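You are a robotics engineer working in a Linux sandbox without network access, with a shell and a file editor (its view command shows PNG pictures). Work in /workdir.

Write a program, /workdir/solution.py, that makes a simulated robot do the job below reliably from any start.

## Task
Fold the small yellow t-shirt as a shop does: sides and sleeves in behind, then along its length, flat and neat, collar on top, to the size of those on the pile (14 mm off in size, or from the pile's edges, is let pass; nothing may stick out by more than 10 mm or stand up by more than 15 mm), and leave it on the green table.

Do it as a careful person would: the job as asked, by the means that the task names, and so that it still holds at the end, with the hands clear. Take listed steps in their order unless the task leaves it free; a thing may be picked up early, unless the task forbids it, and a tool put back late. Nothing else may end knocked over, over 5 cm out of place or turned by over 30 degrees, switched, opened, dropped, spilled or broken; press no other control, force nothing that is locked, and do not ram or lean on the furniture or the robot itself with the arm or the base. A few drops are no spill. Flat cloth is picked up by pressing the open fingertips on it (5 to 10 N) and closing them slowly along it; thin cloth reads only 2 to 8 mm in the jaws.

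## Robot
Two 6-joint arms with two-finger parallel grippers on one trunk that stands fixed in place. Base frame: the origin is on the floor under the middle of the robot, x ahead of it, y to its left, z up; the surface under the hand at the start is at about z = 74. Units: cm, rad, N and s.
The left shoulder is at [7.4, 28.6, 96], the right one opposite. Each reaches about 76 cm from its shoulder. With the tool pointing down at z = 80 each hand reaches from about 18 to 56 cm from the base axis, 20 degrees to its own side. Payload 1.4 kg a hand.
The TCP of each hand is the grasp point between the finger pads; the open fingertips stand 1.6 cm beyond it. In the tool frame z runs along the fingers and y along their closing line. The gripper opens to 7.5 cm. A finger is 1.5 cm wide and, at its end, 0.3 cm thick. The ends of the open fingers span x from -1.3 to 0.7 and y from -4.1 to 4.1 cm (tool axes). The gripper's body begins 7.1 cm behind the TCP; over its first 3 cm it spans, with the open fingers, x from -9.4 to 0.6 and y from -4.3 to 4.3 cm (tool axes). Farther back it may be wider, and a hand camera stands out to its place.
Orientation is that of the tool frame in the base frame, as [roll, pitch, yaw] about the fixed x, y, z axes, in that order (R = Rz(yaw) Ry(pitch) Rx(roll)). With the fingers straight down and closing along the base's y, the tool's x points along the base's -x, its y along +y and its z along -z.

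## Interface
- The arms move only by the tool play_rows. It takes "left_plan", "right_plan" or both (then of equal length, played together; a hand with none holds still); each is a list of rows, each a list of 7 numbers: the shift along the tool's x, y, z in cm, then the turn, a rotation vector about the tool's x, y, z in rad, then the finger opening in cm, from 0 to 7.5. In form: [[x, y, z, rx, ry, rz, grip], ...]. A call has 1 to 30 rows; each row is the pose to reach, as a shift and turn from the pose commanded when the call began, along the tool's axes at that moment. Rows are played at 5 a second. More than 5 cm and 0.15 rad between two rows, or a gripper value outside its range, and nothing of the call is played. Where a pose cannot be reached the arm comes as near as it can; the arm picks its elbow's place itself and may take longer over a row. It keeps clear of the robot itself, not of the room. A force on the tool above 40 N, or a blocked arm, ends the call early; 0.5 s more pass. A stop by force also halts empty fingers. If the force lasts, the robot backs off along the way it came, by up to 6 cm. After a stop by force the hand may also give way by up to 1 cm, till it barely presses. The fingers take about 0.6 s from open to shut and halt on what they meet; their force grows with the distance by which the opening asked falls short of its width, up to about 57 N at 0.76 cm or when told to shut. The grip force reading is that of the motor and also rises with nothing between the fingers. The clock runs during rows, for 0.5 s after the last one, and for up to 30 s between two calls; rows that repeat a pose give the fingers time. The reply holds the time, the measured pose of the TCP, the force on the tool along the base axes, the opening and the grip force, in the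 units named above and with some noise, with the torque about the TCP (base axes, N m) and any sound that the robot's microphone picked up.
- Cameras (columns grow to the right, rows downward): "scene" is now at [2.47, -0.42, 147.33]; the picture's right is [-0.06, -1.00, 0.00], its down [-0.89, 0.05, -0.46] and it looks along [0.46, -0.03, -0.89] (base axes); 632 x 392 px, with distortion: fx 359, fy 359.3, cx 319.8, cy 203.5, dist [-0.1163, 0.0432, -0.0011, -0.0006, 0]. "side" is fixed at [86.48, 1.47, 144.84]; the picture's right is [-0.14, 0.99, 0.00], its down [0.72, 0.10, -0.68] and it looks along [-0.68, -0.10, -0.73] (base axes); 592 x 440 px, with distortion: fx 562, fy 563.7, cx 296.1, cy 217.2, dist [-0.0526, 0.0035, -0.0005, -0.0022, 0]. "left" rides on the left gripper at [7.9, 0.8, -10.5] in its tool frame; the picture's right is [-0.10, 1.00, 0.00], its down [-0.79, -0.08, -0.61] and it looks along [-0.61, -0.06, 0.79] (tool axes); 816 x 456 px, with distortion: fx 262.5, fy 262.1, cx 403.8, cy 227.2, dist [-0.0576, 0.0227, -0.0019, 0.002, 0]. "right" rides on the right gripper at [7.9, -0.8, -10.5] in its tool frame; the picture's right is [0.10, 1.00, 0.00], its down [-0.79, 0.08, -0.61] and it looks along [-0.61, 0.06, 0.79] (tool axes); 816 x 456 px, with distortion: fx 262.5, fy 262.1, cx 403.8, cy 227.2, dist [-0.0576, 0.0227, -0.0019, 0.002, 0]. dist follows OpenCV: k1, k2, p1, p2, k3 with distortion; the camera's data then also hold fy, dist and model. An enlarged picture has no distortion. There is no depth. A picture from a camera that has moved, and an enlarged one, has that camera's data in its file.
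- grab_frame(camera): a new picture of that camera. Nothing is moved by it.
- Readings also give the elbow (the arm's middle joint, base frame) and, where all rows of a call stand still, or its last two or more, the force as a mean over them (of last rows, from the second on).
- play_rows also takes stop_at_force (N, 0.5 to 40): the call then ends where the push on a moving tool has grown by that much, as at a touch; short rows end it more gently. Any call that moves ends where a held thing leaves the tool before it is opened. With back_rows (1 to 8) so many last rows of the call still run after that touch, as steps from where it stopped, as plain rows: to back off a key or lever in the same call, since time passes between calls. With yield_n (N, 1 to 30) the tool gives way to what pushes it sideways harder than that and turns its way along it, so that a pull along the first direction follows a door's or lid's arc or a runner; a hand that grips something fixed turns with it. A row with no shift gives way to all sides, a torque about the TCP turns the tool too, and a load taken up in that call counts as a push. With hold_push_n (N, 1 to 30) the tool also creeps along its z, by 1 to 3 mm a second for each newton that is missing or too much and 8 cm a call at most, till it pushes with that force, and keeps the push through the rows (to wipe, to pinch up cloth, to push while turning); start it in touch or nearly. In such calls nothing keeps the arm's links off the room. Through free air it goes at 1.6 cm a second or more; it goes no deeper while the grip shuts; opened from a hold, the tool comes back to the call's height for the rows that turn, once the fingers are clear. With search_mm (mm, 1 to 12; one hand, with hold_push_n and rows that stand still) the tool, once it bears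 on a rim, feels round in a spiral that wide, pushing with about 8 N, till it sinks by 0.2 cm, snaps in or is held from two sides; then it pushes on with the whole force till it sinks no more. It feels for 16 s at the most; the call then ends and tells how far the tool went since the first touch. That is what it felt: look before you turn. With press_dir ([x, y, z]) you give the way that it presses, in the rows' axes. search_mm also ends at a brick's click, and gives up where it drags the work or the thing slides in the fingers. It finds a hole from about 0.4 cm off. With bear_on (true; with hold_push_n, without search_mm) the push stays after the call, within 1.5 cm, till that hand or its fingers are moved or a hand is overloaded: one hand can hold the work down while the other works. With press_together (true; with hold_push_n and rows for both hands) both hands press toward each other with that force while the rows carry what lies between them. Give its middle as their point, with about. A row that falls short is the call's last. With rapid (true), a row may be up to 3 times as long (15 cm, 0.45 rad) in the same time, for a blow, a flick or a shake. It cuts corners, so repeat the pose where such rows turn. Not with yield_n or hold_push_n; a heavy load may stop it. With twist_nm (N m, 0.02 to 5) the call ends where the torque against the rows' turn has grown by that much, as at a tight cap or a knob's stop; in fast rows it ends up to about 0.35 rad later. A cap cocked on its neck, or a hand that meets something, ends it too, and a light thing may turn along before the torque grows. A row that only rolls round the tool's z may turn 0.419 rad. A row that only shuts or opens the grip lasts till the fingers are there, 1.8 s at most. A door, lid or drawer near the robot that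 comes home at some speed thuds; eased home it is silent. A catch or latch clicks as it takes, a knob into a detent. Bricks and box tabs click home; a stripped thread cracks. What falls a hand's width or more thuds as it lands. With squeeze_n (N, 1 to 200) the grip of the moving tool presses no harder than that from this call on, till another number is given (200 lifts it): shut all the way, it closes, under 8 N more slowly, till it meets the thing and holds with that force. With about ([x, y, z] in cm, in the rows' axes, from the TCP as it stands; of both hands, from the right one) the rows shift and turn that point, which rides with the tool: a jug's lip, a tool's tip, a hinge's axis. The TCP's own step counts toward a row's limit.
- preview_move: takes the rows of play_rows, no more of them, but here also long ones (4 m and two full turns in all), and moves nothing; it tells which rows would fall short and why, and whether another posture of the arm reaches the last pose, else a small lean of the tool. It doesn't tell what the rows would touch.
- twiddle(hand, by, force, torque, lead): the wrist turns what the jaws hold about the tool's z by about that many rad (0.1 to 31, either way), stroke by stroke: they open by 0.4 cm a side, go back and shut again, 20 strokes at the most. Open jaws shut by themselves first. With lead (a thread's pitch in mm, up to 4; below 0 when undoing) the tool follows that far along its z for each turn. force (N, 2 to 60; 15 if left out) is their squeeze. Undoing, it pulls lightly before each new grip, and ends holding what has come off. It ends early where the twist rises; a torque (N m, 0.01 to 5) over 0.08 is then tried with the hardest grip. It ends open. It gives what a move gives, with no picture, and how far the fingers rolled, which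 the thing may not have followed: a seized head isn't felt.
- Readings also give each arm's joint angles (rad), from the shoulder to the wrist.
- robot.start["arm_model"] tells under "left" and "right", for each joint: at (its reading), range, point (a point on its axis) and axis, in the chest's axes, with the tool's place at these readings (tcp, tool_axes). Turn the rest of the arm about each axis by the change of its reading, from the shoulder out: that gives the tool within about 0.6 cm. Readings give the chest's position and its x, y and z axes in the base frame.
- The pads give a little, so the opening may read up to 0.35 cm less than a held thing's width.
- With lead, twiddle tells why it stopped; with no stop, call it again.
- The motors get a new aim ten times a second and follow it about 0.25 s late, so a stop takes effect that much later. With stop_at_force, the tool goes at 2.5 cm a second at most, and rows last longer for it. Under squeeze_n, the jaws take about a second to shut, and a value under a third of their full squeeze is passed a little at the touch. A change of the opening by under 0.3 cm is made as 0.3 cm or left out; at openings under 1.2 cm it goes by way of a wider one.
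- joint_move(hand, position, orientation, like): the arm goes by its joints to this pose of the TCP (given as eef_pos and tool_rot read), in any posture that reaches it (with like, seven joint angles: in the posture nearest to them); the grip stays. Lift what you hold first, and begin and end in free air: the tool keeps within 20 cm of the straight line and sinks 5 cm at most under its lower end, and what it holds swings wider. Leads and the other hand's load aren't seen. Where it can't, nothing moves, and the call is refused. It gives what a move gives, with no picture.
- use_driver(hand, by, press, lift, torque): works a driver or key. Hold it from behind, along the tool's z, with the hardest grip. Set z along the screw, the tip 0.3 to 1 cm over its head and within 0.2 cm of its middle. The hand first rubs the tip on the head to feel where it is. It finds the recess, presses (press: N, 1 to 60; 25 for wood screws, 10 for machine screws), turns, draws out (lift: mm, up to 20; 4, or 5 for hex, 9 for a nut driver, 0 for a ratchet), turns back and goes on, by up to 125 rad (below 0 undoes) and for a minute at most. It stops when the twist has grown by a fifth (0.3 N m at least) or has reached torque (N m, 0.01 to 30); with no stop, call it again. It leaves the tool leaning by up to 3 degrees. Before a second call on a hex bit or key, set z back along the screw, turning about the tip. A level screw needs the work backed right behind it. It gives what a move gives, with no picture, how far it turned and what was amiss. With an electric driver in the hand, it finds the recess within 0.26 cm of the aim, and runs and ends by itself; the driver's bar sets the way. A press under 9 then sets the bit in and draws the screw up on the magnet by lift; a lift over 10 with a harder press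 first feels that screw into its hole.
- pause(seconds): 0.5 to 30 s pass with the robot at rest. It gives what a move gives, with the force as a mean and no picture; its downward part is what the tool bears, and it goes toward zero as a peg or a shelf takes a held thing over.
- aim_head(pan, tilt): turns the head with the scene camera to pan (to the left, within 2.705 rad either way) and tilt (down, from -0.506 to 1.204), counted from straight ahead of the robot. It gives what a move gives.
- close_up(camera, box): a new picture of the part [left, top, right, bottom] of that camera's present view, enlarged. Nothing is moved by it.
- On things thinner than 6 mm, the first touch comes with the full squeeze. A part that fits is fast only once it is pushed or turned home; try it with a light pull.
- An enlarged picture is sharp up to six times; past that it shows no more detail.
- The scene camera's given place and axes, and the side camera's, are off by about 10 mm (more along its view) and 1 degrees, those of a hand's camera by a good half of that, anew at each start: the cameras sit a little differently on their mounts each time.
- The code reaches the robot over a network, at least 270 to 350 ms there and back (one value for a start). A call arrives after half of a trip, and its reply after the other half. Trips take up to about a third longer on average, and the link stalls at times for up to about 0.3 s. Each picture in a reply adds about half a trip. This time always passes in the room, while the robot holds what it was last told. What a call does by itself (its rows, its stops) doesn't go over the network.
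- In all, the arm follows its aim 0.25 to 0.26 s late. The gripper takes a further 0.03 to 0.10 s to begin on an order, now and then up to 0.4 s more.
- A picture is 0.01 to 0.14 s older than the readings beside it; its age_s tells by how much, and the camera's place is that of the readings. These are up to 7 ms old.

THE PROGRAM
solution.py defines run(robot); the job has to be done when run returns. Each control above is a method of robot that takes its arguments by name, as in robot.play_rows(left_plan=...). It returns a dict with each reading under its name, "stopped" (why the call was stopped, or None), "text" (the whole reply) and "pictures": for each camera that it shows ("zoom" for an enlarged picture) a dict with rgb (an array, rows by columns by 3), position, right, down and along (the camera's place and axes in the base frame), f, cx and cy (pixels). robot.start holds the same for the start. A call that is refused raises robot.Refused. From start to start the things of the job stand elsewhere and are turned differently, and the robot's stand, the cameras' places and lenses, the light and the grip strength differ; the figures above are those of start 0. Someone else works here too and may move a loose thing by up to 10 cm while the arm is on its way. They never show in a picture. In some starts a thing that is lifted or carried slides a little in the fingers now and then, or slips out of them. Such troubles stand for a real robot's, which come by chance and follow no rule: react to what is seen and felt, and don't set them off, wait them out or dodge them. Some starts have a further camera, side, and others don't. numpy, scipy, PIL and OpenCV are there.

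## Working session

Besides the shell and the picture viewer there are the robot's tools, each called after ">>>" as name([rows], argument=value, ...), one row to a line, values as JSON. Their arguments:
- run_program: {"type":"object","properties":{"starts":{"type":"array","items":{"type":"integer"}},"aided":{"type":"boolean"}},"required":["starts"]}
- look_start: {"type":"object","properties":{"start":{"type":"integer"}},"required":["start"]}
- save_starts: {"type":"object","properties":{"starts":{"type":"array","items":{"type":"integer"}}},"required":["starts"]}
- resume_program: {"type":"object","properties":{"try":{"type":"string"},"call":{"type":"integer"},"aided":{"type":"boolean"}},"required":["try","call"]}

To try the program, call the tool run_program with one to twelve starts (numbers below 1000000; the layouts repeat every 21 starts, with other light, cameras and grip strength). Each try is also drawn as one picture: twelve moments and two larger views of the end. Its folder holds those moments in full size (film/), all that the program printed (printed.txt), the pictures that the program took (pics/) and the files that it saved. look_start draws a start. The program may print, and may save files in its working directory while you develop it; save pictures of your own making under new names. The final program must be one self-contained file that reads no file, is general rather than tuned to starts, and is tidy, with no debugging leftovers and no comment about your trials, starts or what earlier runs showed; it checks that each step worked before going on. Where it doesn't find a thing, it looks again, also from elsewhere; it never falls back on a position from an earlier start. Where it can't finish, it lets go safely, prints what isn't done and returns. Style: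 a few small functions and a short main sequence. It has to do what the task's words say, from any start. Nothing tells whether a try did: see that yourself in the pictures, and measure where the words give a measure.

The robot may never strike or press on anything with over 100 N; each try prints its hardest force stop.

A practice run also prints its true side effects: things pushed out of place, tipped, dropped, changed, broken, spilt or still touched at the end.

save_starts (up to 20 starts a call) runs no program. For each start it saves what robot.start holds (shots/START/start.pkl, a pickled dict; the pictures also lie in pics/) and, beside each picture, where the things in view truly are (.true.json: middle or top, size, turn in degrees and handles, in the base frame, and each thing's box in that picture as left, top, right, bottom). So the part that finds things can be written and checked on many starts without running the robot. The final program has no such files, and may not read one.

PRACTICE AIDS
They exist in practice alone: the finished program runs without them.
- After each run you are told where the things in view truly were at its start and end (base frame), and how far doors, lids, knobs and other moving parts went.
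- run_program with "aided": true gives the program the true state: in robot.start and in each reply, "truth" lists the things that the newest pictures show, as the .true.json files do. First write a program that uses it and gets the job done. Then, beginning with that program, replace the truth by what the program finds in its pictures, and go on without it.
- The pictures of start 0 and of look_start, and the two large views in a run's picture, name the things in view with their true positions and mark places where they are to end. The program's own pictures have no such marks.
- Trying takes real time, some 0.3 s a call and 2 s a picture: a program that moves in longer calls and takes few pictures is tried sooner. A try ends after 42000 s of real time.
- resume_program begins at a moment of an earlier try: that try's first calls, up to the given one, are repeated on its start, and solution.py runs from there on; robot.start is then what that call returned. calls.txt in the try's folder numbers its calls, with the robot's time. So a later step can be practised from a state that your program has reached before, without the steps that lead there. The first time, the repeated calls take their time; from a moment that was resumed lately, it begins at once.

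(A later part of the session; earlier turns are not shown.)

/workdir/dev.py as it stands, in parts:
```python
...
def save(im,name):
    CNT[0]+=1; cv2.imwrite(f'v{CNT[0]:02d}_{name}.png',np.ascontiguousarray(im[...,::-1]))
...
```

```bash
cd /workdir; cat mk.sh; cat dev.py; cat exp.py; cat tmp/mock.py; cat tmp/last.py; cat tmp/tru.py
```

```text
#!/bin/bash
cd /workdir
if [ "$1" = dev ]; then cat final.py dev.py ids.py exp.py > solution.py; else grep -v '#DEV$' final.py > solution.py; fi
python3 -m py_compile solution.py


# ---- DEV
import time, sys, pickle
np.set_printoptions(precision=2, suppress=True)
T0=time.time(); VAR={}; CNT=[0]; LAST={}
def log(*a):
    with open('log.txt','a') as f: print(*a,file=f)
def ortho(p,c,half=30,res=0.1,z=TABLE+0.3):
    s=np.arange(half,-half,-res); X,Y=np.meshgrid(c[0]+s,c[1]+s,indexing='ij')
    uv=project(p,np.stack([X,Y,np.full_like(X,z)],-1)).astype(np.float32)
    return cv2.remap(np.ascontiguousarray(p['rgb']),uv[...,0],uv[...,1],cv2.INTER_LINEAR)
def save(im,name):
    CNT[0]+=1; cv2.imwrite(f'v{CNT[0]:02d}_{name}.png',np.ascontiguousarray(im[...,::-1]))
def dev_move(b,parts,r,cut):
    f=sys._getframe(2); names=[]
    while f and len(names)<3: names.append(f.f_code.co_name); f=f.f_back
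    tag=[n for n in names if n not in('go','by','carry')][0]
    for a in parts: log(f"[{r['t']:.0f}s/{time.time()-T0:.0f}] {tag} {a.name[0]} tip {a.place()} F {r[a.name+'_force']} w {a.width}")
    if cut: log('      !',[l for l in r['text'].split('\n') if not l.startswith(('left_','right_','t:','chest','head','left joints','right joints'))])
def dev_zoom(b,r,c,half):
    LAST['pic']=shifted(r['pictures']['zoom'],*b.head_error); LAST['c']=c; LAST['half']=half
    LAST['truth']=[{k:o[k] for k in o if k not in('name','box','centre')} for o in r.get('truth') or [] if 'yellow' in o['name']]
    who=sys._getframe(2).f_code.co_name
    if who=='view': who=sys._getframe(3).f_code.co_name
    if who in('lay_over','draw_out'): LAST[who]=LAST.get(who,0)+1; keep(f'{who[:3]}{LAST[who]}')
def keep(name,res=0.1):
    save(ortho(LAST['pic'],LAST['c'],LAST['half'],res),name)
    for t in LAST['truth']: log('   truth',name,t)
def dev_look(b):
    k=LAST['n',b.stage]=LAST.get(('n',b.stage),-1)+1; name='FHSE'[b.stage]+str(k); keep(name)
    log('   AT',name,b.shirt.numbers(),'pile',b.pile and round(b.pile,1))
    if b.stage in(1,2):
        for sd in(-1,1)[:b.stage]: fold_at_hem(b.outline,b.shirt,sd)
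        if k==0: dev_side(b,b.shirt(24,0),name+'_side')
def dev_side(b,c,name,half=14):
    if 'side' not in b.robot.start['pictures']: return
    p=b.robot.start['pictures']['side']; u,v=project(p,c); k=half*p['f']/np.linalg.norm(c-p['position'])
    box=[int(max(0,u-k)),int(max(0,v-k)),int(min(p['rgb'].shape[1],u+k)),int(min(p['rgb'].shape[0],v+k))]
    if min(box[2]-box[0],box[3]-box[1])>30: save(b.robot.close_up(camera='side',box=box)['pictures']['zoom']['rgb'],name)
def dev_held(b,F,shape):
    p=b.zoom(F(10,0),18); keep('held'); F=track(outline(p),F,shape,lambda a,s:a<4); log('   HELDEND',side_lengths(outline(p,1.9),F))
def dev_result(b,name):
    size=folded_size(b); keep(name,0.05); log('   SIZE',name,'len',size[0].round(1),'hem 0 wid',size[1].round(1),side_lengths(outline(LAST['pic'],1.9),b.shirt)); dev_sides(LAST['pic'],b.shirt,SHAPES[FOLDED]); dev_side(b,b.shirt(9,0),name+'_side',16)
def dev_patted(b,a):
    b.zoom(b.shirt(9,0),15)
    for t in LAST['truth']: log('   PATTED',a,round(t['top_z']-74,1))
def dev_sides(pic,F,shape):
    Q=F.local(outline(pic,1.2))
    for sd in(1,-1):
        f=lambda Q,t:np.median(sd*Q[k,1]) if (k:=(np.abs(Q[:,0]-t)<1)&(sd*Q[:,1]>5.5)).sum()>3 else np.nan
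        log('      side',sd,np.array([f(Q,t) for t in range(2,17,2)]).round(1),'was',np.array([f(shape,t) for t in(2,8,14)]).round(1))
def dev_begin(b):
    VAR.update(variant(start_id(b.robot))); log('VAR',VAR)
def variant(s):
    i=[1,0,5,3,15,7,6,13,19,17,10,11].index(s)
    return dict(spread=[0.3,0.7][i%2],gap=[1.3,1.9][i//6],pats=[(4.5,10,15.3),(15.3,10,4.5)][i//2%2])
"""kinematic mock with a drawn shirt: catches run-time errors only"""
import pickle,os,sys,cv2,numpy as np
sys.path.insert(0,'/workdir'); os.chdir('/workdir/tmp'); open('log.txt','w').close()
import solution as S
from scipy.spatial.transform import Rotation as Rot
ORD=np.array(S.HALF_SHIRT+[(a,-s) for a,s in S.HALF_SHIRT[::-1]]); ORD=np.vstack([np.linspace(a,b,20) for a,b in zip(ORD,ORD[1:])])
class M:
    class Refused(Exception): pass
    def __init__(m,n):
        m.start=pickle.load(open(f'/workdir/shots/{n}/start.pkl','rb')); st=m.start; m.t=0
        m.p={h:[np.array(st[h+'_eef_pos']),Rot.from_euler('xyz',st[h+'_tool_rot']),7.5] for h in S.SIDE}
        m.cam={h:(m.p[h][1].inv().apply(st['pictures'][h]['position']-m.p[h][0]),[m.p[h][1].inv().apply(st['pictures'][h][k]) for k in('right','down','along')]) for h in S.SIDE}
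        m.F=S.Frame(36,-12,0.2); m.stage=0; m.edge=33.5; m.scene=dict(st['pictures']['scene'])
    def draw(m,p,W,H):
        im=np.zeros((H,W,3),np.uint8); im[:]=(120,80,70)
        def poly(P,c):
            P=np.array(P); P=P[(P-p['position'])@p['along']>3]
            if len(P)>2: cv2.fillPoly(im,[np.clip(S.project({**p,'dist':None},P),-5000,5000).astype(np.int32)],c)
        e=m.edge-1.45; poly(np.vstack([np.linspace(a,b,60) for a,b in zip([[e,30,74],[95,30,74],[95,-80,74],[e,-80,74]],[[95,30,74],[95,-80,74],[e,-80,74],[e,30,74]])]),(100,130,100))
        poly([[40,-48,77],[56,-48,77],[56,-65,77],[40,-65,77]],(90,140,170))
        poly([m.F(a,s,0.4) for a,s in np.clip(ORD,[0,[-99,-7.6,-7.6,-8][m.stage]],[[99,99,99,18][m.stage],[99,99,7.6,8][m.stage]])],(220,170,50)); return {**p,'rgb':im,'dist':None,'fy':p['f']}
    def camera(m,c):
        if c in('scene','side'): return m.scene if c=='scene' else m.start['pictures']['side']
        P,R,_=m.p[c]; o,ax=m.cam[c]; return {**m.start['pictures'][c],'position':P+R.apply(o),**{k:R.apply(a) for k,a in zip(('right','down','along'),ax)}}
    def grab_frame(m,camera):
        p=m.camera(camera); return {'pictures':{camera:m.draw(p,*p['rgb'].shape[1::-1])}}
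    def close_up(m,camera,box):
        p=m.camera(camera); k=800/(box[2]-box[0]); q={**p,'f':p['f']*k,'fy':p['f']*k,'cx':(p['cx']-box[0])*k,'cy':(p['cy']-box[1])*k}
        return {'pictures':{'zoom':m.draw(q,800,int((box[3]-box[1])*k))}}
    def aim_head(m,pan,tilt):
        R=Rot.from_euler('ZY',[pan,tilt]); m.scene.update(right=R.apply([0,-1,0]),down=R.apply([0,0,-1]),along=R.apply([1,0,0]))
    def play_rows(m,**kw):
        for h in S.SIDE:
            rows=kw.get(h+'_plan')
            if not rows: continue
            assert 1<=len(rows)<=30; A=np.array([[0]*7]+rows); assert np.linalg.norm(np.diff(A[:,:3],axis=0),axis=1).max()<5,A
            assert max((Rot.from_rotvec(a[3:6]).inv()*Rot.from_rotvec(b[3:6])).magnitude() for a,b in zip(A,A[1:]))<.15
            P,R,_=m.p[h]; r=np.array(rows[-1]); m.p[h]=[P+R.apply(r[:3]),R*Rot.from_rotvec(r[3:6]),max(r[6],0.1)]
        m.t+=len(rows or kw['left_plan'])*.2+1; out={'stopped':None,'text':'','t':m.t}
        for h,(P,R,w) in m.p.items(): out.update({h+'_eef_pos':list(P),h+'_tool_rot':list(R.as_euler('xyz')),h+'_grip_width':w,h+'_force':[0,0,7 if P[2]<76 else 0]})
        return out
m=M(5)
def after(name,f):
    g=getattr(S,name)
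    def w(*a,**k): r=g(*a,**k); f(*a); return r
    setattr(S,name,w)
def before(name,f):
    g=getattr(S,name)
    def w(*a,**k): f(*a); return g(*a,**k)
    setattr(S,name,w)
after('slide',lambda b,p,c,g:setattr(m,'F',S.trail(b.shirt,p,c,g)[-1])); after('pinch',lambda b,g,w:setattr(m,'stage',min(2,m.stage+1)))
before('draw_out',lambda b,h:setattr(m,'F',S.Frame(36,0,0))); after('draw_out',lambda b,h:setattr(m,'stage',3))
try: S.run(m); print(m.t)
finally: cv2.imwrite("m.png",S.LAST["pic"]["rgb"][...,::-1])
import sys,glob
from PIL import Image, ImageDraw
run=sys.argv[1]; starts=sys.argv[2].split(','); names=sys.argv[3].split(','); box=[float(v) for v in sys.argv[4].split(',')] if len(sys.argv)>4 else [0,0,1,1]; cols=int(sys.argv[5]) if len(sys.argv)>5 else 4
ims=[]
for s in starts:
    for nm in names:
        f=sorted(glob.glob(f'runs/{run}_start{s}/v[0-9]*_{nm}.png'))
        f=[x for x in f if x.split('/')[-1].split('_',1)[1]==nm+'.png']
        if not f: continue
        im=Image.open(f[-1]).convert('RGB'); W,H=im.size; im=im.crop((int(W*box[0]),int(H*box[1]),int(W*box[2]),int(H*box[3])))
        w=1600//cols; im=im.resize((w,int(im.height*w/im.width)),Image.LANCZOS); ImageDraw.Draw(im).text((3,3),s+' '+nm,fill=(255,0,0)); ims.append(im)
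h=max(i.height for i in ims); S=Image.new('RGB',(1600,h*((len(ims)+cols-1)//cols)))
for i,im in enumerate(ims): S.paste(im,(i%cols*(1600//cols),i//cols*h))
S.save('tmp/a.png')
import sys,re,glob,ast,numpy as np,cv2
np.set_printoptions(precision=1,suppress=True)
for d in sorted(glob.glob(f'runs/{sys.argv[1]}_start*'),key=lambda d:int(d.split('start')[1])):
    L=open(d+'/log.txt').read()
    for nm in sys.argv[2].split(','):
        m=re.findall(r'truth '+nm+r' (\{.*\})',L)
        if not m: continue
        t=ast.literal_eval(m[-1]); c=np.array(t['corners']); o=np.array(t['own_corners']); n=np.array(t['neck'])
        v=o[1,:2]-o[0,:2]; v/=np.linalg.norm(v); u=np.array([v[1],-v[0]]); h=(o[0,:2]+o[1,:2])/2
        Q=np.c_[(c[:,:2]-h)@u,(c[:,:2]-h)@v]; s=re.findall(r'SIZE '+nm+r' len (\S+) hem \S+ wid (\S+)',L)
        print(d.split('start')[1].rjust(3),nm,'a',Q[:,0],'s',Q[:,1],'neck',np.array([(n[:2]-h)@u,(n[:2]-h)@v]),'z',round(t['top_z']-74,1),'cz',c[:,2]-74,s[-1:] )
```

```bash
cd /workdir; python3 tmp/last.py 019 1,0,5,3,15,7,6,13,19,17,10,11 P 0,0,1,1 4; python3 tmp/tru.py 019 P; ls runs/019_start1; cat runs/019_start1/printed.txt | tail -20; grep -h 'truth P' runs/019_start1/log.txt
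```

```text
  0 P a [-0.2 -0.2 17.2 16.2] s [ 8.7 -8.  -7.1  8.1] neck [ 3.3 -1.1] z 3.7 cz [1.1 0.8 1.7 1.1] [('17.5', '17.2')]
  1 P a [-0.1 -0.  18.2 17.4] s [ 8.5 -7.4 -6.9  8.3] neck [ 3.8 -1.2] z 2.9 cz [0.4 1.1 1.6 1.2] [('18.2', '16.4')]
  3 P a [16.9  0.3 -0.1 16.5] s [ 7.   9.1 -9.3 -8.3] neck [ 1.5 -0.5] z 3.5 cz [1.  0.4 0.7 1.5] [('17.3', '18.7')]
  5 P a [15.  -0.5 -0.  17. ] s [ 7.4  7.4 -8.1 -7.5] neck [ 1.2 -2.1] z 3.7 cz [3.  0.8 1.2 0.6] [('16.7', '16.8')]
  6 P a [16.9 -0.4  0.2 17.1] s [ 8.5  7.6 -8.2 -6. ] neck [2.3 1.1] z 3.3 cz [1.4 0.2 1.1 1.7] [('17.5', '16.5')]
  7 P a [-0.2 -0.  16.6 16.6] s [ 8.6 -7.2 -6.6  8.8] neck [ 2.1 -0.4] z 3.8 cz [0.2 1.1 2.3 1.1] [('17.0', '16.8')]
 10 P a [ 0.3 -0.9 15.6 17.5] s [  7.4  -9.  -10.    5.2] neck [ 2.1 -1.1] z 3.3 cz [0.7 0.5 2.2 1.3] [('17.5', '16.5')]
 11 P a [-0.7  0.6 17.  15.9] s [ 8.8 -7.  -5.5  9.6] neck [1.5 0.7] z 3.4 cz [0.2 1.2 1.7 1.5] [('17.0', '16.4')]
 13 P a [-0.1  0.  16.7 16.8] s [ 8.8 -7.5 -6.5  9. ] neck [2.  0.7] z 3.3 cz [0.2 1.  0.9 0.5] [('17.3', '16.6')]
 15 P a [-0.6 -0.  16.9 16.5] s [ 8.1 -7.4 -5.9  8.6] neck [ 2.  -0.6] z 3.3 cz [0.3 0.7 0.4 0.5] [('17.2', '16.4')]
 17 P a [ 0.  -0.2 17.  16.7] s [ 9.5 -8.5 -8.   7.3] neck [ 2.5 -2.2] z 3.4 cz [0.7 1.1 1.7 1. ] [('17.4', '18.7')]
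 19 P a [-0.   0.2 19.  17.7] s [ 8.5 -8.3 -6.6  8.6] neck [ 5.1 -1.7] z 2.9 cz [1.1 0.8 1.1 0.6] [('18.5', '17.4')]
calls.txt
film
film.png
log.txt
pics
printed.txt
solution.py
v01_F0.png
v02_F1.png
v03_H0.png
v04_H0_side.png
v05_H1.png
v06_S0.png
v07_S0_side.png
v08_S1.png
v09_dra1.png
v10_top.png
v11_lay1.png
v12_lay2.png
v13_lay3.png
v14_lay4.png
v15_held.png
v16_E0.png
v17_E.png
v18_E_side.png
v19_E1.png
v20_P.png
v21_P_side.png
Folded to 18.2 x 16.4 cm.
   truth P {'corners': [[33.5, 8.5, 74.4], [30.8, -7.2, 75.1], [48.9, -9.8, 75.6], [50.7, 5.3, 75.2]], 'top_z': 76.9, 'own_corners': [[31.2, -5.1, 74.7], [33.0, 5.3, 74.9], [44.6, -3.3, 74.5], [42.2, 2.2, 75.6]], 'lies_open': 0.31, 'neck': [35.6, -1.7, 74.9]}
```

View /workdir/tmp/a.png

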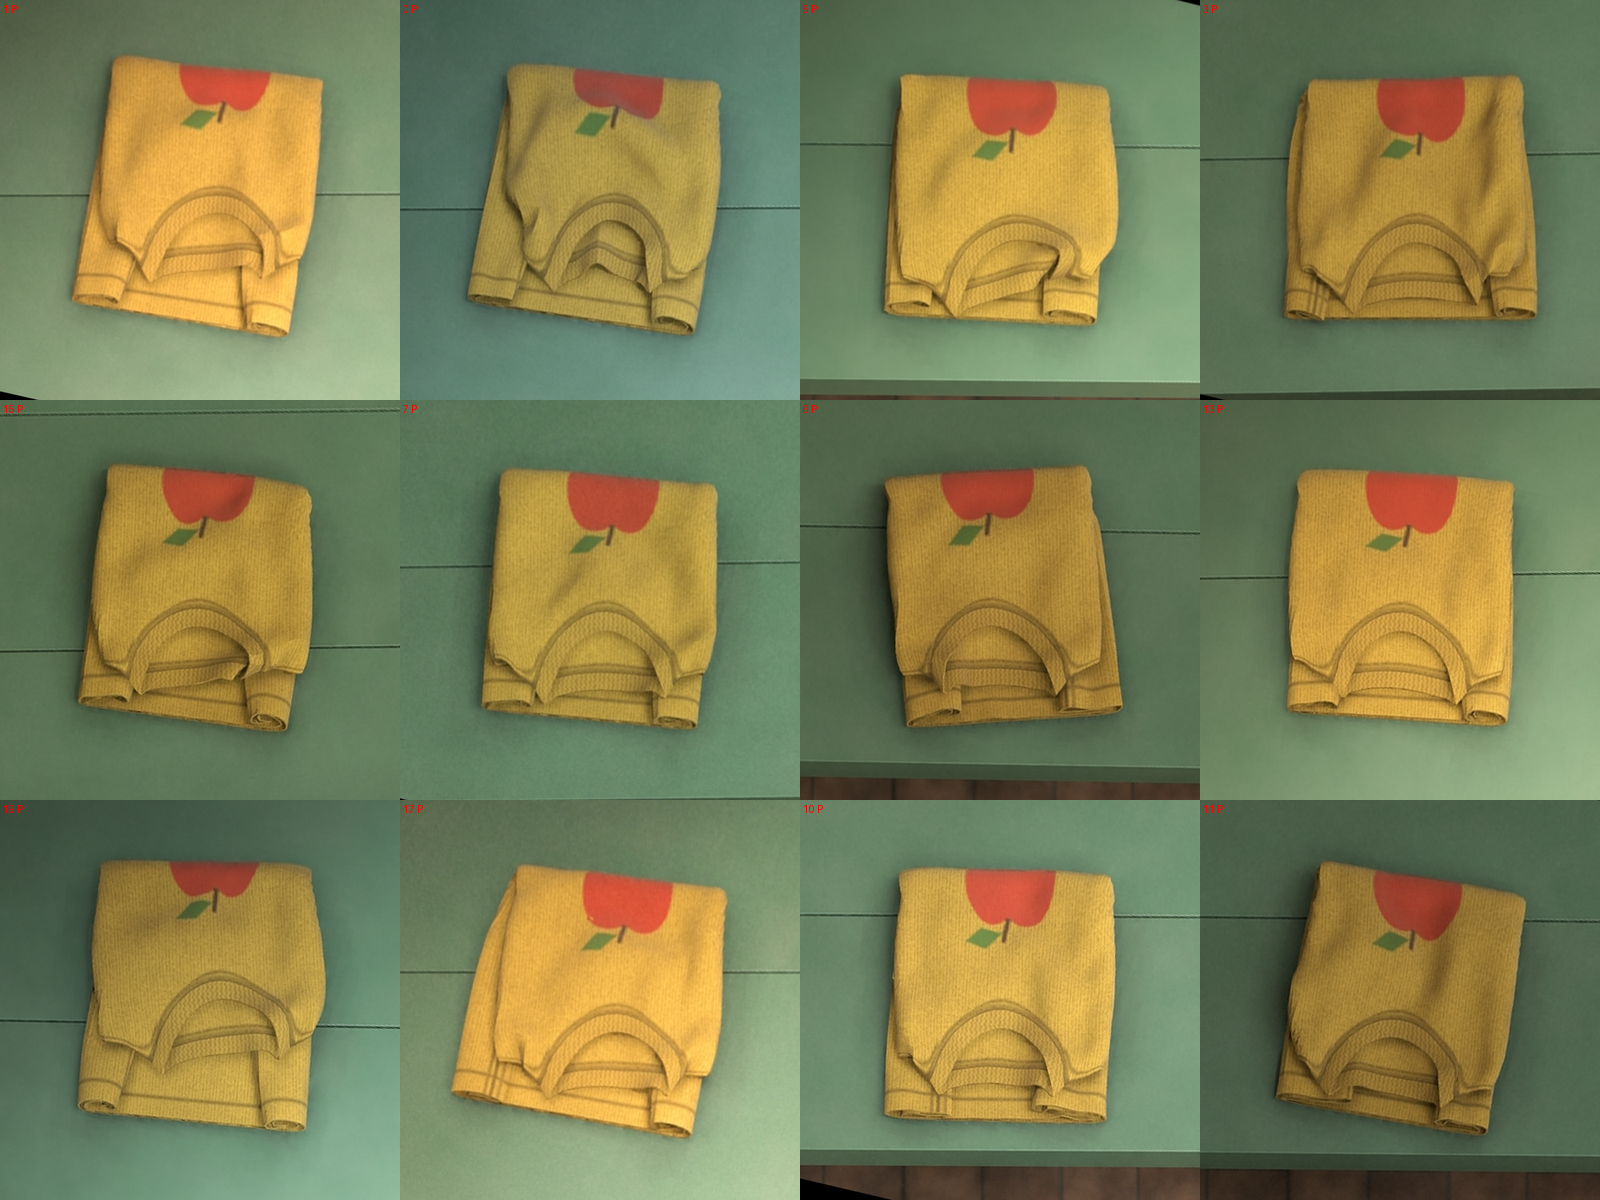

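```bash
cd /workdir; for s in 1 0 5 3 15 7 6 13 19 17 10 11; do echo "== $s"; grep -E '^(SLIDE|FOLD|UPSET)|AT [FHS]' runs/019_start$s/log.txt | sed 's/  */ /g' | cut -c1-110 | tr '\n' '|' ; echo; done
```

```text
== 1
 AT F0 [ 30.26 -26.26 0.16] pile -53.5|SLIDE [ 30.26 -26.26 0.16] to [ 27.71 -21.02 0. ] by [9 1] tilt 0.1| AT F1 [ 28.89 -20.61 -0. ] pile -53.4|FOLD -1 [0.15 0.4 ]| AT H0 [ 29.05 -21.12 -0.02] pile -53.4|SLIDE [ 29.05 -21.12 -0.02] to [ 27.7 -27.98 -0. ] by [17. 1.8] tilt 0.1| AT H1 [ 28.5 -29.55 0.09] pile -53.5|FOLD 1 [0.2 0.25]| AT S0 [ 29.11 -27.43 0.03] pile -53.5|SLIDE [ 29.11 -27.43 0.03] to [27. -0.13 0.01] by [17.2 0. ] tilt 0.1| AT S1 [28.36 -2.38 0.08] pile -53.5|
== 0
 AT F0 [ 32.43 -24.19 0.11] pile -49.4|SLIDE [ 32.43 -24.19 0.11] to [ 29.12 -20.99 -0. ] by [10 -1] tilt 0.1| AT F1 [ 30.14 -20.55 -0.01] pile -49.2|FOLD -1 [0.2 0.45]| AT H0 [ 30.18 -20.74 -0.02] pile -49.2|SLIDE [ 30.18 -20.74 -0.02] to [ 29.12 -28.03 0. ] by [17. 1.8] tilt 0.1| AT H1 [ 29.65 -28.66 0.04] pile -49.3|FOLD 1 [0.3 0.25]| AT S0 [ 29.98 -28.33 0.06] pile -49.3|SLIDE [ 29.98 -28.33 0.06] to [27. 0.08 -0. ] by [17. 0.] tilt 0.15| AT S1 [27.25 0.72 0. ] pile -49.3|UPSET the fingers caught no cloth| AT S2 [31.31 3.71 -0.11] pile -49.3|SLIDE [31.31 3.71 -0.11] to [27.04 1.11 -0.07] by [15. 0.] tilt 0.2| AT S3 [26.4 2.93 -0.15] pile -49.3|SLIDE [26.4 2.93 -0.15] to [27.15 2.14 -0.14] by [15. 0.] tilt 0.1| AT S4 [28.36 2.61 -0.15] pile -49.3|UPSET the fingers caught no cloth| AT S5 [30.78 3.47 -0.16] pile -49.3|SLIDE [30.78 3.47 -0.16] to [27.13 1.98 -0.13] by [15. 0.] tilt 0.15| AT S6 [27.27 3.8 -0.19] pile -49.3|SLIDE [27.27 3.8 -0.19] to [27.24 2.65 -0.18] by [15. 0.] tilt 0.1| AT S7 [27.57 3.43 -0.19] pile -49.3|
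== 5
 AT F0 [ 36.12 -22.76 0.07] pile -50.1|SLIDE [ 36.12 -22.76 0.07] to [ 32.82 -20.99 -0. ] by [10 -1] tilt 0.1| AT F1 [ 33.28 -20.86 -0.01] pile -50.2|FOLD -1 [0.35 0.5 ]| AT H0 [ 34.06 -22.79 0.01] pile -50.1|SLIDE [ 34.06 -22.79 0.01] to [ 32.82 -28.02 0. ] by [17.4 1.8] tilt 0.1| AT H1 [ 33.28 -27.9 0.02] pile -50.2|FOLD 1 [0.45 0.4 ]| AT S0 [ 33.68 -27.68 0.06] pile -50.2|SLIDE [ 33.68 -27.68 0.06] to [27. 0.07 -0. ] by [17. 0.] tilt 0.3| AT S1 [27.5 -0.23 -0.01] pile -50.2|
== 3
 AT F0 [36.14 -5.74 -0.1 ] pile -38.2|SLIDE [36.14 -5.74 -0.1 ] to [ 32.32 -11.22 0. ] by [11 -3] tilt 0.1| AT F1 [ 32.87 -10.73 -0.01] pile -38.2|FOLD -1 [0.25 0.5 ]| AT H0 [ 33.04 -11.26 -0.02] pile -38.2|SLIDE [ 33.04 -11.26 -0.02] to [ 32.34 -26.27 0. ] by [17.2 1.8] tilt 0.1| AT H1 [ 32.13 -25.87 0.07] pile -38.3|FOLD 1 [0.45 0.35]| AT S0 [ 33.25 -24.57 0.12] pile -38.3|SLIDE [ 33.25 -24.57 0.12] to [27. -0. 0.] by [16.6 0. ] tilt 0.25| AT S1 [26.82 -2.26 0.05] pile -38.3|
== 15
 AT F0 [ 25.08 -13.55 0.14] pile -34.7|SLIDE [ 25.08 -13.55 0.14] to [24.04 -7.7 0. ] by [11 6] tilt 0.1| AT F1 [24.43 -7.99 -0. ] pile -34.6|FOLD -1 [0.1 0.5]| AT H0 [24.49 -8.21 -0.02] pile -34.6|SLIDE [24.49 -8.21 -0.02] to [ 24.04 -22.65 0. ] by [17.2 1.8] tilt 0.1| AT H1 [ 24.69 -22.65 0.05] pile -34.6|FOLD 1 [0.25 0.1 ]| AT S0 [ 24.99 -22.42 0.06] pile -34.6|SLIDE [ 24.99 -22.42 0.06] to [27. 0.08 -0. ] by [16.9 0. ] tilt 0.1| AT S1 [28.13 -0.71 -0.04] pile -34.6|
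== 7
 AT F0 [ 34.36 -13.57 0.04] pile -43.3|SLIDE [ 34.36 -13.57 0.04] to [ 31.78 -16.36 0. ] by [15 -5] tilt 0.1| AT F1 [ 32.42 -15.92 -0. ] pile -43.4|FOLD -1 [0.25 0.5 ]| AT H0 [ 32.58 -16.17 -0.02] pile -43.4|SLIDE [ 32.58 -16.17 -0.02] to [ 31.8 -27.92 -0. ] by [17.2 1.8] tilt 0.1| AT H1 [ 32.38 -30.1 0.12] pile -43.3|FOLD 1 [0.35 0.4 ]| AT S0 [ 33.07 -27.36 0.05] pile -43.3|SLIDE [ 33.07 -27.36 0.05] to [27. -0.11 0.01] by [17.1 0. ] tilt 0.25| AT S1 [26.19 -0.14 0.01] pile -43.3|
== 6
 AT F0 [ 37.98 -25.96 0.21] pile -47.9|SLIDE [ 37.98 -25.96 0.21] to [ 33.44 -20.92 -0. ] by [ 9 -3] tilt 0.1| AT F1 [ 34.14 -20.47 -0. ] pile -47.9|FOLD -1 [0.35 0.5 ]| AT H0 [ 34.65 -21.72 0.02] pile -47.9|SLIDE [ 34.65 -21.72 0.02] to [ 33.44 -28.04 0. ] by [17.6 1.8] tilt 0.1| AT H1 [ 33.61 -28. 0.02] pile -48.0|FOLD 1 [0.45 0.4 ]| AT S0 [ 34.25 -27.32 0.02] pile -48.0|SLIDE [ 34.25 -27.32 0.02] to [27. -0.07 0. ] by [17.2 0. ] tilt 0.3| AT S1 [26.93 3.32 -0.17] pile -48.0|SLIDE [26.93 3.32 -0.17] to [27.17 2.28 -0.15] by [15. 0.] tilt 0.25| AT S2 [27.31 4.54 -0.26] pile -48.0|
== 13
 AT F0 [37.48 -7.69 -0.07] pile -41.9|SLIDE [37.48 -7.69 -0.07] to [ 31.4 -15.06 0.01] by [13 -3] tilt 0.1| AT F1 [ 32.12 -15.17 0.01] pile -41.9|FOLD -1 [0.25 0.5 ]| AT H0 [ 32.15 -15.46 0.01] pile -41.9|SLIDE [ 32.15 -15.46 0.01] to [ 31.44 -28.09 0.01] by [17.4 1.8] tilt 0.1| AT H1 [ 32.11 -30.43 0.14] pile -42.1|FOLD 1 [0.3 0.4]| AT S0 [ 32.71 -27.5 0.05] pile -42.1|SLIDE [ 32.71 -27.5 0.05] to [27. -0.15 0.01] by [17.1 0. ] tilt 0.25| AT S1 [25.72 -1.8 0.07] pile -42.1|
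== 19
 AT F0 [ 27.83 -10.34 -0.02] pile -37.0|SLIDE [ 27.83 -10.34 -0.02] to [ 25.78 -10.04 -0. ] by [12 3] tilt 0.1| AT F1 [26.7 -9.19 -0.02] pile -36.9|FOLD -1 [0.1 0.5]| AT H0 [26.77 -9.47 -0.04] pile -36.9|SLIDE [26.77 -9.47 -0.04] to [ 25.79 -25.03 0.01] by [17. 1.8] tilt 0.1| AT H1 [ 25.82 -27.09 0.16] pile -37.0|SLIDE [ 25.82 -27.09 0.16] to [ 26.3 -27.87 0.16] by [18. 1.8] tilt 0.1| AT H2 [ 25.84 -27.22 0.16] pile -37.2|FOLD 1 [0.15 0.15]| AT S0 [ 26.25 -24.67 0.12] pile -37.2|SLIDE [ 26.25 -24.67 0.12] to [27. 0.06 -0. ] by [16.6 0. ] tilt 0.1| AT S1 [29.14 -1.86 -0.01] pile -37.2|SLIDE [29.14 -1.86 -0.01] to [27. 0.22 -0.01] by [16.8 0. ] tilt 0.1| AT S2 [28.89 -1.35 0.05] pile -37.2|
== 17
 AT F0 [38.56 -4.93 -0.04] pile -39.5|SLIDE [38.56 -4.93 -0.04] to [ 30.97 -12.6 0.01] by [12 -4] tilt 0.1| AT F1 [ 31.52 -12.07 -0.02] pile -39.4|FOLD -1 [0.2 0.5]| AT H0 [ 31.7 -12.67 -0.05] pile -39.5|SLIDE [ 31.7 -12.67 -0.05] to [ 31.01 -27.36 -0.01] by [17. 1.8] tilt 0.1| AT H1 [ 31.06 -28.7 0.13] pile -39.5|FOLD 1 [0.3 0.35]| AT S0 [ 32.16 -24.61 -0.01] pile -39.5|SLIDE [ 32.16 -24.61 -0.01] to [27. 0.14 -0.01] by [17.3 0. ] tilt 0.2| AT S1 [28.16 -4.73 0.19] pile -39.5|SLIDE [28.16 -4.73 0.19] to [27.18 -2.3 0.15] by [15. 0.] tilt 0.15| AT S2 [27.62 -1.63 0.12] pile -39.5|
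== 10
 AT F0 [ 43.96 -15.1 -0.07] pile -44.9|SLIDE [ 43.96 -15.1 -0.07] to [ 37.43 -17.91 -0. ] by [10 -1] tilt 0.15| AT F1 [ 37.6 -17.27 -0.05] pile -44.9|FOLD -1 [0.45 0.5 ]| AT H0 [ 37.88 -18.03 -0.03] pile -44.9|SLIDE [ 37.88 -18.03 -0.03] to [ 37.41 -27.89 -0.01] by [17. 1.8] tilt 0.2| AT H1 [ 38.23 -29.52 0.08] pile -45.1|FOLD 1 [0.55 0.5 ]| AT S0 [ 39.12 -27.15 0.03] pile -45.1|SLIDE [ 39.12 -27.15 0.03] to [27. -0.11 0.01] by [17.2 0. ] tilt 0.45| AT S1 [27.14 0.57 -0.01] pile -45.1|
== 11
 AT F0 [ 37. -24.85 0.18] pile -43.9|SLIDE [ 37. -24.85 0.18] to [ 34.45 -16.93 -0. ] by [11 5] tilt 0.1| AT F1 [ 35.48 -17.1 -0.01] pile -43.7|FOLD -1 [0.4 0.5]| AT H0 [ 35.88 -18.16 -0.02] pile -43.8|SLIDE [ 35.88 -18.16 -0.02] to [ 34.44 -27.89 -0.01] by [17.2 1.8] tilt 0.1| AT H1 [ 34.84 -28.8 0.06] pile -43.9|FOLD 1 [0.45 0.45]| AT S0 [ 35.32 -28.26 0.07] pile -43.9|SLIDE [ 35.32 -28.26 0.07] to [27. -0.1 0.01] by [17. 0.] tilt 0.35| AT S1 [27.07 1.59 -0.08] pile -43.9|
```

```bash
cd /workdir; python3 tmp/last.py 019 1,0,5,3,15,7,6,13,19,17,10,11 S0 0.1,0.1,0.9,0.9 6
```

```text
(no output)
```

View /workdir/tmp/a.png

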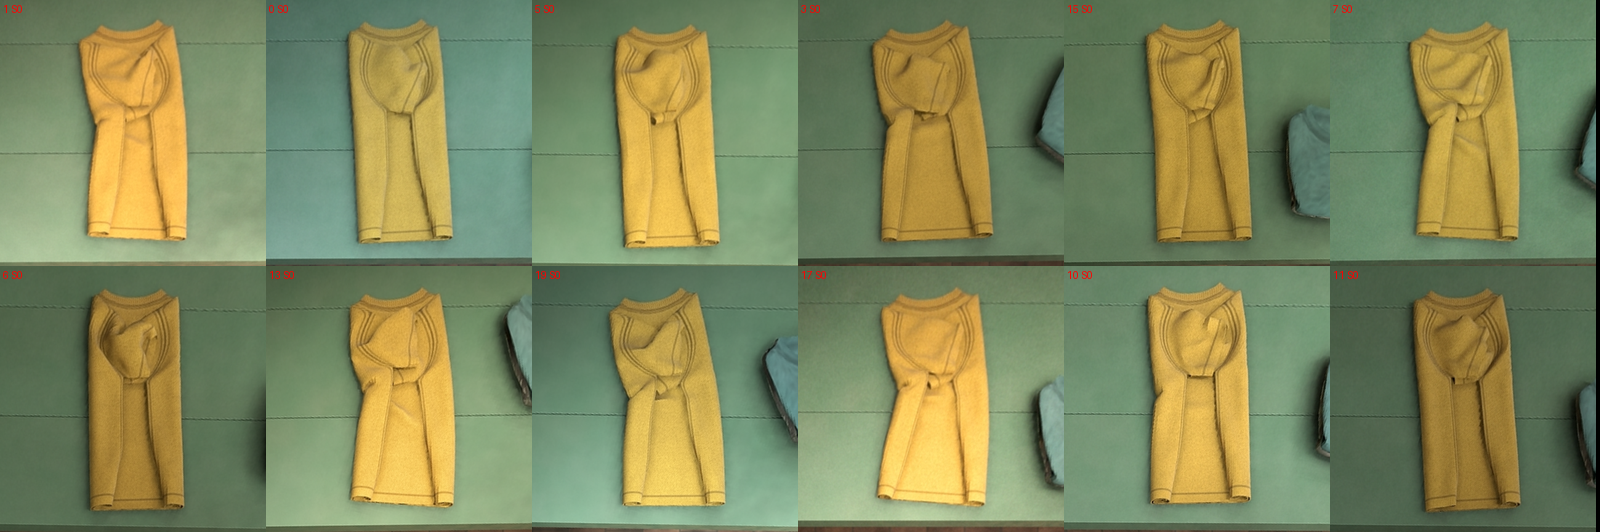

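```bash
cd /workdir; awk '/AT S1/{p=1} p' runs/019_start0/log.txt | grep -E 'sight|MISS|TRY|UPSET|AT S|pinch|CORNERS' | sed 's/  */ /g' | cut -c1-120 | head -90; for s in 1 0 5 3 15 7 6 13 19 17 10 11; do echo -n "$s: "; grep -h -E 'PATTED' runs/019_start$s/log.txt | tr -s ' ' | tr '\n' ' '; grep -h CORNERS runs/019_start$s/log.txt; done
```

```text
 AT S1 [27.25 0.72 0. ] pile -49.3
 sight left at [41.84 11.53 85.9 ] off [-0.82 -1.38 0.83] turn [ 1.6 -4.4 -0.2] q 0.93 n 548
 sight right at [40.8 -9.2 85.46] off [-1.19 0.75 0.3 ] turn [-1.6 -3.2 -0.1] q 0.96 n 549
 sight left at [61.89 7.63 78.45] off [-0.64 -0.69 0.31] turn [ 0.4 -5.6 -0.8] q 0.83 n 504
 sight right at [61.31 -5.93 78.84] off [-1.06 0.4 0.14] turn [-0.7 -3.7 -0.2] q 0.98 n 468
 sight left TOUCH at [61.7 7.26 74.09] off [-0.17 -1.37 0.32] turn [ 1.1 -5.5 -1.1] q 0.96 n 370
 sight right TOUCH at [61.75 -5.42 74.12] off [-0.71 1.25 0.22] turn [-1.2 -3.9 -0.2] q 0.96 n 348
 MISS [-0.21 0.24 -0. ] [-0.35 -0.6 -0. ]
[158s/1664] pinch l tip [59.98 6.28 74.15] F [3.6, 0.5, 3.4] w 0.1
[158s/1664] pinch r tip [60.4 -4.92 74.13] F [2.7, -1.8, 5.4] w 0.17
[160s/1721] pinch l tip [60.24 6.36 76.98] F [-0.1, -0.5, 0.2] w 0.0
[160s/1721] pinch r tip [60.5 -5. 76.78] F [-1.6, -0.4, 0.0] w 0.17
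 TRY 0 ['right']
 sight left at [61.43 7.54 77.92] off [-0.96 -0.8 -0.43] turn [ 0.2 -3.9 0.4] q 0.86 n 485
 sight left TOUCH at [60.81 7.99 74.02] off [-0.9 -0.96 0.43] turn [ 3.5 -5.1 0.2] q 0.9 n 329
 MISS [ 0.8 -0.43 -0. ]
[170s/1990] pinch l tip [59.53 6.49 73.18] F [0.7, 1.3, 7.4] w 0.0
[172s/2019] pinch l tip [59.91 6.42 76.2 ] F [-2.8, 0.6, 0.8] w 0.0
 TRY 1 ['right']
 sight left at [60.67 6.74 78.75] off [-1.79 -1.42 -0.71] turn [-0.6 -2.3 -0.6] q 0.9 n 408
 sight left TOUCH at [61.18 8.58 74.04] off [-1.79 -1.2 0.43] turn [ 2.4 -3.8 -0.7] q 0.95 n 317
 MISS [ 0.46 -1.03 -0. ]
[181s/2203] pinch l tip [59.08 6.13 72.86] F [1.3, 1.4, 3.1] w 0.0
[183s/2226] pinch l tip [59.06 6.29 75.13] F [-3.7, 1.2, -0.7] w 0.0
 TRY 2 ['right']
UPSET the fingers caught no cloth
 AT S2 [31.31 3.71 -0.11] pile -49.3
 sight right at [45.95 1.58 78.25] off [-1.35 0.21 -0.23] turn [-0.4 -2. 1.3] q 0.99 n 529
 MISS [-0.02 -0.31 -0. ]
 AT S3 [26.4 2.93 -0.15] pile -49.3
 sight right at [41.39 0.86 78.82] off [-1.3 0.17 -0.21] turn [-0.3 -1.1 1.4] q 1.0 n 484
 MISS [-0.05 -0.04 0. ]
 AT S4 [28.36 2.61 -0.15] pile -49.3
 sight left at [41.19 13.26 86.98] off [-1.37 -0.95 0.97] turn [ 1. -5.1 -0.6] q 0.81 n 634
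 sight right at [40.52 -8.93 85.48] off [-1.42 0.72 0.45] turn [-2.2 -3.4 0.1] q 0.8 n 560
 sight left at [63. 4.55 79.23] off [-1. -0.69 0.97] turn [ 0.1 -6.9 -2.5] q 0.8 n 518
 sight right at [60.41 -9.31 79.09] off [-1.46 -0.16 0.64] turn [ 0.1 -3.2 0.1] q 0.94 n 442
 sight left TOUCH at [63.37 2.92 74.15] off [-0.59 -2.26 0.36] turn [ 2.2 -7. -2. ] q 0.92 n 319
 sight right TOUCH at [60.62 -8.48 74.06] off [-1.9 0.03 0.08] turn [-2.6 -1.4 -0.5] q 0.99 n 371
 MISS [-1.02 1.6 -0. ] [-0.12 -0.39 -0. ]
 sight left TOUCH at [62.01 4.59 74.06] off [-0.51 -2.33 0.34] turn [ 2.3 -6.8 -2.2] q 0.95 n 306
 MISS [ 0.35 -0.07 -0. ]
[256s/2630] pinch l tip [60. 5.06 74.59] F [3.8, -0.8, 2.4] w 0.0
[256s/2630] pinch r tip [60.09 -6.53 74.63] F [2.7, -1.4, 5.0] w 0.17
[257s/2648] pinch l tip [60.2 5.18 77.72] F [-5.0, 1.1, -0.3] w 0.0
[257s/2648] pinch r tip [60.26 -6.54 77.63] F [-4.5, -0.7, 0.3] w 0.17
 TRY 0 ['right']
 sight left at [60.87 3.35 78.19] off [-2.33 -1.78 0.21] turn [ 1.2 -6. -4.1] q 0.84 n 444
 sight left TOUCH at [62.09 2.5 74.14] off [-3.01 -4.11 0.4 ] turn [ 2.9 -5.8 -3.7] q 1.0 n 62
 MISS [ 0.38 2.05 -0. ]
 sight left TOUCH at [61.83 7.47 74.1 ] off [-2.33 -1.78 0.54] turn [ 1.2 -6. -4.1] q 0.0 n 0
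 MISS [ 0.63 -2.91 0. ]
[277s/2812] pinch l tip [59.84 6.18 73.57] F [3.4, 1.7, 2.8] w 0.0
[278s/2822] pinch l tip [59.9 6.26 76.18] F [-3.4, 0.9, 0.7] w 0.0
 TRY 1 ['right']
 sight left at [62.73 4.34 78.63] off [-2.16 -2.26 0.07] turn [ 0.3 -5.5 -4.6] q 0.88 n 451
 sight left TOUCH at [62.09 3.08 74.11] off [-2.43 -3.87 0.27] turn [ 2.7 -6.9 -4.7] q 0.97 n 222
 MISS [ 0.4 1.47 -0. ]
 sight left TOUCH at [62.38 7.34 74.1 ] off [-2.16 -2.26 0.55] turn [ 0.3 -5.5 -4.6] q 0.0 n 0
 MISS [ 0.11 -2.79 0. ]
[296s/2983] pinch l tip [60.09 5.84 73.42] F [2.8, 0.8, 1.8] w 0.0
[297s/2993] pinch l tip [60.21 5.95 75.91] F [-4.3, 0.0, -0.2] w 0.0
 TRY 2 ['right']
UPSET the fingers caught no cloth
 AT S5 [30.78 3.47 -0.16] pile -49.3
 sight right at [45.86 1.19 77.54] off [-1.36 0.01 -0.22] turn [ 0.4 -2. 1.3] q 0.99 n 506
 MISS [ 0.02 -0.18 0. ]
 AT S6 [27.27 3.8 -0.19] pile -49.3
 sight right at [42.24 1.13 78.98] off [-1.24 0.08 -0.26] turn [ 0.7 -0.8 1.4] q 1.0 n 484
 MISS [-0.1 -0.05 0. ]
 AT S7 [27.57 3.43 -0.19] pile -49.3
 sight left at [41.8 14.79 86.52] off [-1.26 -0.73 1.29] turn [ 1.8 -5.1 -1.1] q 0.84 n 583
 sight right at [40.77 -8.18 85.01] off [-0.95 0.72 -0.03] turn [-1.3 -3.1 0.5] q 0.83 n 520
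 sight left at [62.93 4.33 79.46] off [-0.94 -0.31 0.94] turn [ 0.2 -6.1 -2.3] q 0.82 n 532
 sight right at [59.74 -9.43 79.05] off [-1.13 0.13 0.29] turn [ 0.7 -2.9 1. ] q 0.94 n 434
 sight left TOUCH at [63.36 2.16 74.1 ] off [-0.19 -2.33 0.23] turn [ 2.3 -6.4 -2.2] q 0.95 n 302
 sight right TOUCH at [59.97 -8.93 74.05] off [-1.5 0.63 0.07] turn [-3.4 -1.5 1.3] q 0.95 n 355
 MISS [-1.25 1.94 -0. ] [-0.1 -0.43 -0. ]
 sight left TOUCH at [61.41 4.43 74.14] off [-0.91 -1.73 0.43] turn [ 2.3 -5.9 -1.9] q 0.95 n 297
 MISS [ 0.7 -0.34 -0. ]
[371s/3458] pinch l tip [59.97 4.94 74.5 ] F [2.3, 0.3, 3.7] w 0.0
[371s/3458] pinch r tip [59.28 -7.2 74.3 ] F [2.3, -0.8, 5.4] w 0.17
[372s/3477] pinch l tip [60.04 4.98 77.12] F [-1.7, 0.2, 0.1] w 0.0
[372s/3477] pinch r tip [59.01 -7.24 77.01] F [-4.0, -1.1, 0.7] w 0.17
 TRY 0 ['right']
 sight left at [60.77 2.61 78.13] off [-2.28 -1.83 0.05] turn [ 1.5 -4.5 -3.5] q 0.81 n 419
 sight left TOUCH at [62.55 2.33 74.13] off [-2.09 -4.05 0.37] turn [ 3.6 -5.7 -3.7] q 1.0 n 53
 MISS [-0.33 1.8 -0. ]
 sight left TOUCH at [61.36 6.94 74.1 ] off [-2.28 -1.83 0.47] turn [ 1.5 -4.5 -3.5] q 0.0 n 19
 MISS [ 0.86 -2.81 0. ]
1:  PATTED 4.5 3.1  PATTED 10 3.1  PATTED 15.3 2.9    CORNERS [33.46  6.14] [32.73 -7.62] PICK [31.88  4.15] [30.17 -5.99]
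0:  PATTED 4.5 4.7  PATTED 10 4.3  PATTED 15.3 3.7    CORNERS [34.01  6.82] [34.3  -6.37] PICK [32.29 -4.61] [31.4   3.84]
5:  PATTED 15.3 4.1  PATTED 10 4.1  PATTED 4.5 3.7    CORNERS [34.47  6.54] [34.79 -6.49] PICK [33.05  5.17] [32.51 -4.95]
3:  PATTED 15.3 3.6  PATTED 10 3.5  PATTED 4.5 3.5    CORNERS [34.43  6.72] [34.45 -7.06] PICK [32.83  5.24] [32.72 -5.32]
15:  PATTED 4.5 4.0  PATTED 10 3.7  PATTED 15.3 3.3    CORNERS [34.14  6.42] [33.64 -6.88] PICK [32.5   4.49] [31.93 -5.45]
7:  PATTED 4.5 4.1  PATTED 10 4.1  PATTED 15.3 3.8    CORNERS [34.32  6.91] [34.45 -7.04] PICK [32.43  5.52] [32.45 -5.45]
6:  PATTED 15.3 3.8  PATTED 10 3.8  PATTED 4.5 3.3    CORNERS [34.92  6.15] [34.53 -6.62] PICK [32.64  4.02] [32.84 -4.97]
13:  PATTED 15.3 3.5  PATTED 10 3.4  PATTED 4.5 3.3    CORNERS [34.79  6.12] [34.47 -6.9 ] PICK [32.43  5.22] [33.16 -5.08]
19:  PATTED 4.5 3.8  PATTED 10 3.6  PATTED 15.3 2.9    CORNERS [32.12  5.72] [31.69 -7.83] PICK [30.82  4.07] [30.41 -6.58]
17:  PATTED 4.5 4.0  PATTED 10 4.0  PATTED 15.3 3.4    CORNERS [34.28  7.07] [34.28 -7.35] PICK [33.09  5.22] [32.3  -5.44]
10:  PATTED 15.3 3.5  PATTED 10 3.3  PATTED 4.5 3.3    CORNERS [34.49  6.84] [34.49 -6.79] PICK [32.68  4.74] [33.14 -4.62]
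11:  PATTED 15.3 3.9  PATTED 10 3.5  PATTED 4.5 3.4    CORNERS [34.63  6.78] [34.67 -6.42] PICK [32.91  5.09] [33.09 -4.48]
```

```bash
cd /workdir; python3 tmp/last.py 019 0 S1,S2,S4,S7 0.25,0.1,0.75,0.55 4; cp tmp/a.png tmp/b.png; ls runs/019_start0/pics | grep left.png | tr '\n' ' '; awk '/AT S7/{p=1} p' runs/019_start0/log.txt | grep -E 'sight|MISS|TRY|UPSET|AT S|pinch|CORNERS' | sed 's/  */ /g' | cut -c1-120 | tail -n +19
```

```text
000_left.png 009_left.png 112_left.png 116_left.png 122_left.png 128_left.png 133_left.png 138_left.png 142_left.png 173_left.png 176_left.png 182_left.png 189_left.png 193_left.png 198_left.png 205_left.png 209_left.png 214_left.png 220_left.png 252_left.png 255_left.png 260_left.png 267_left.png 271_left.png 277_left.png 283_left.png 287_left.png 291_left.png  sight left TOUCH at [61.36 6.94 74.1 ] off [-2.28 -1.83 0.47] turn [ 1.5 -4.5 -3.5] q 0.0 n 19
 MISS [ 0.86 -2.81 0. ]
[391s/3728] pinch l tip [59.2 5.73 73.45] F [3.0, 1.3, 0.2] w 0.0
[392s/3745] pinch l tip [59.26 5.75 76.12] F [-1.3, 0.6, 0.1] w 0.0
 TRY 1 ['right']
 sight left at [62.14 3.83 78.98] off [-2.29 -2.04 -0.01] turn [ 1.4 -4.3 -4.9] q 0.87 n 450
 sight left TOUCH at [61.84 2.92 74.09] off [-2.41 -3.71 0.27] turn [ 4. -6.1 -4.9] q 0.98 n 193
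 MISS [ 0.41 1.2 -0. ]
[402s/3893] pinch l tip [59.63 3.19 73.7 ] F [2.5, 0.7, 3.3] w 0.17
[403s/3918] pinch l tip [59.58 3.26 76.12] F [-1.5, 0.2, 0.2] w 0.17
 TRY 2 ['right', 'left']
 CORNERS [34.01 6.82] [34.3 -6.37] PICK [32.29 -4.61] [31.4 3.84]
 sight right at [40.49 2.67 82.4 ] off [-1.1 0.51 -0.64] turn [0.1 1.2 1.3] q 0.86 n 539
```

View /workdir/tmp/b.png

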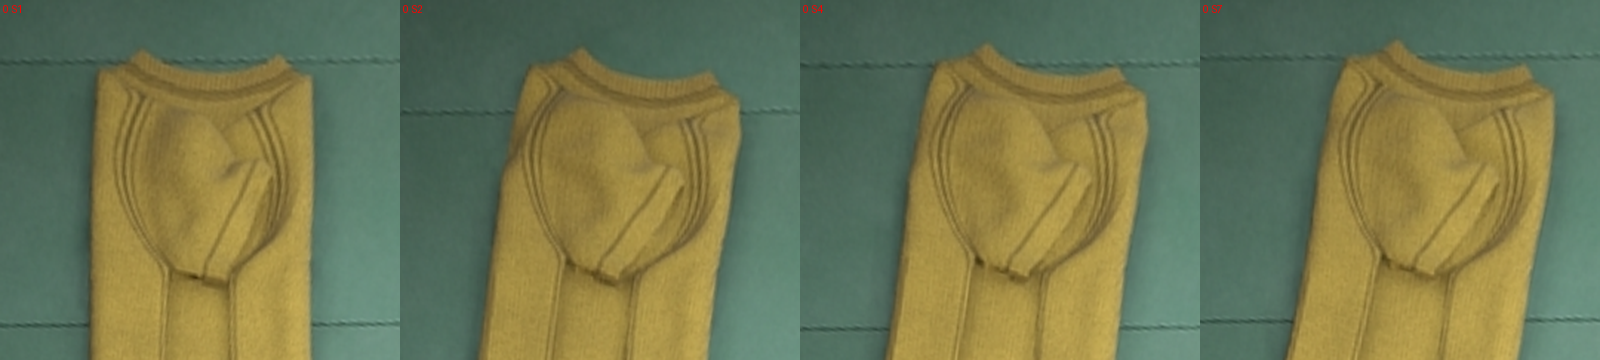

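```bash
cd /workdir; python3 - <<'E'
from PIL import Image, ImageDraw
ids=[122,133,142,189,193,198,205,260,267,277,283,291]
S=Image.new('RGB',(1600,3*330))
for i,k in enumerate(ids):
    im=Image.open(f'runs/019_start0/pics/{k:03d}_left.png').convert('RGB').crop((208,100,608,430)); ImageDraw.Draw(im).text((3,3),str(k),fill=(255,0,0)); S.paste(im,(i%4*400,i//4*330))
S.save('tmp/a.png')
E
```

```text
(no output)
```

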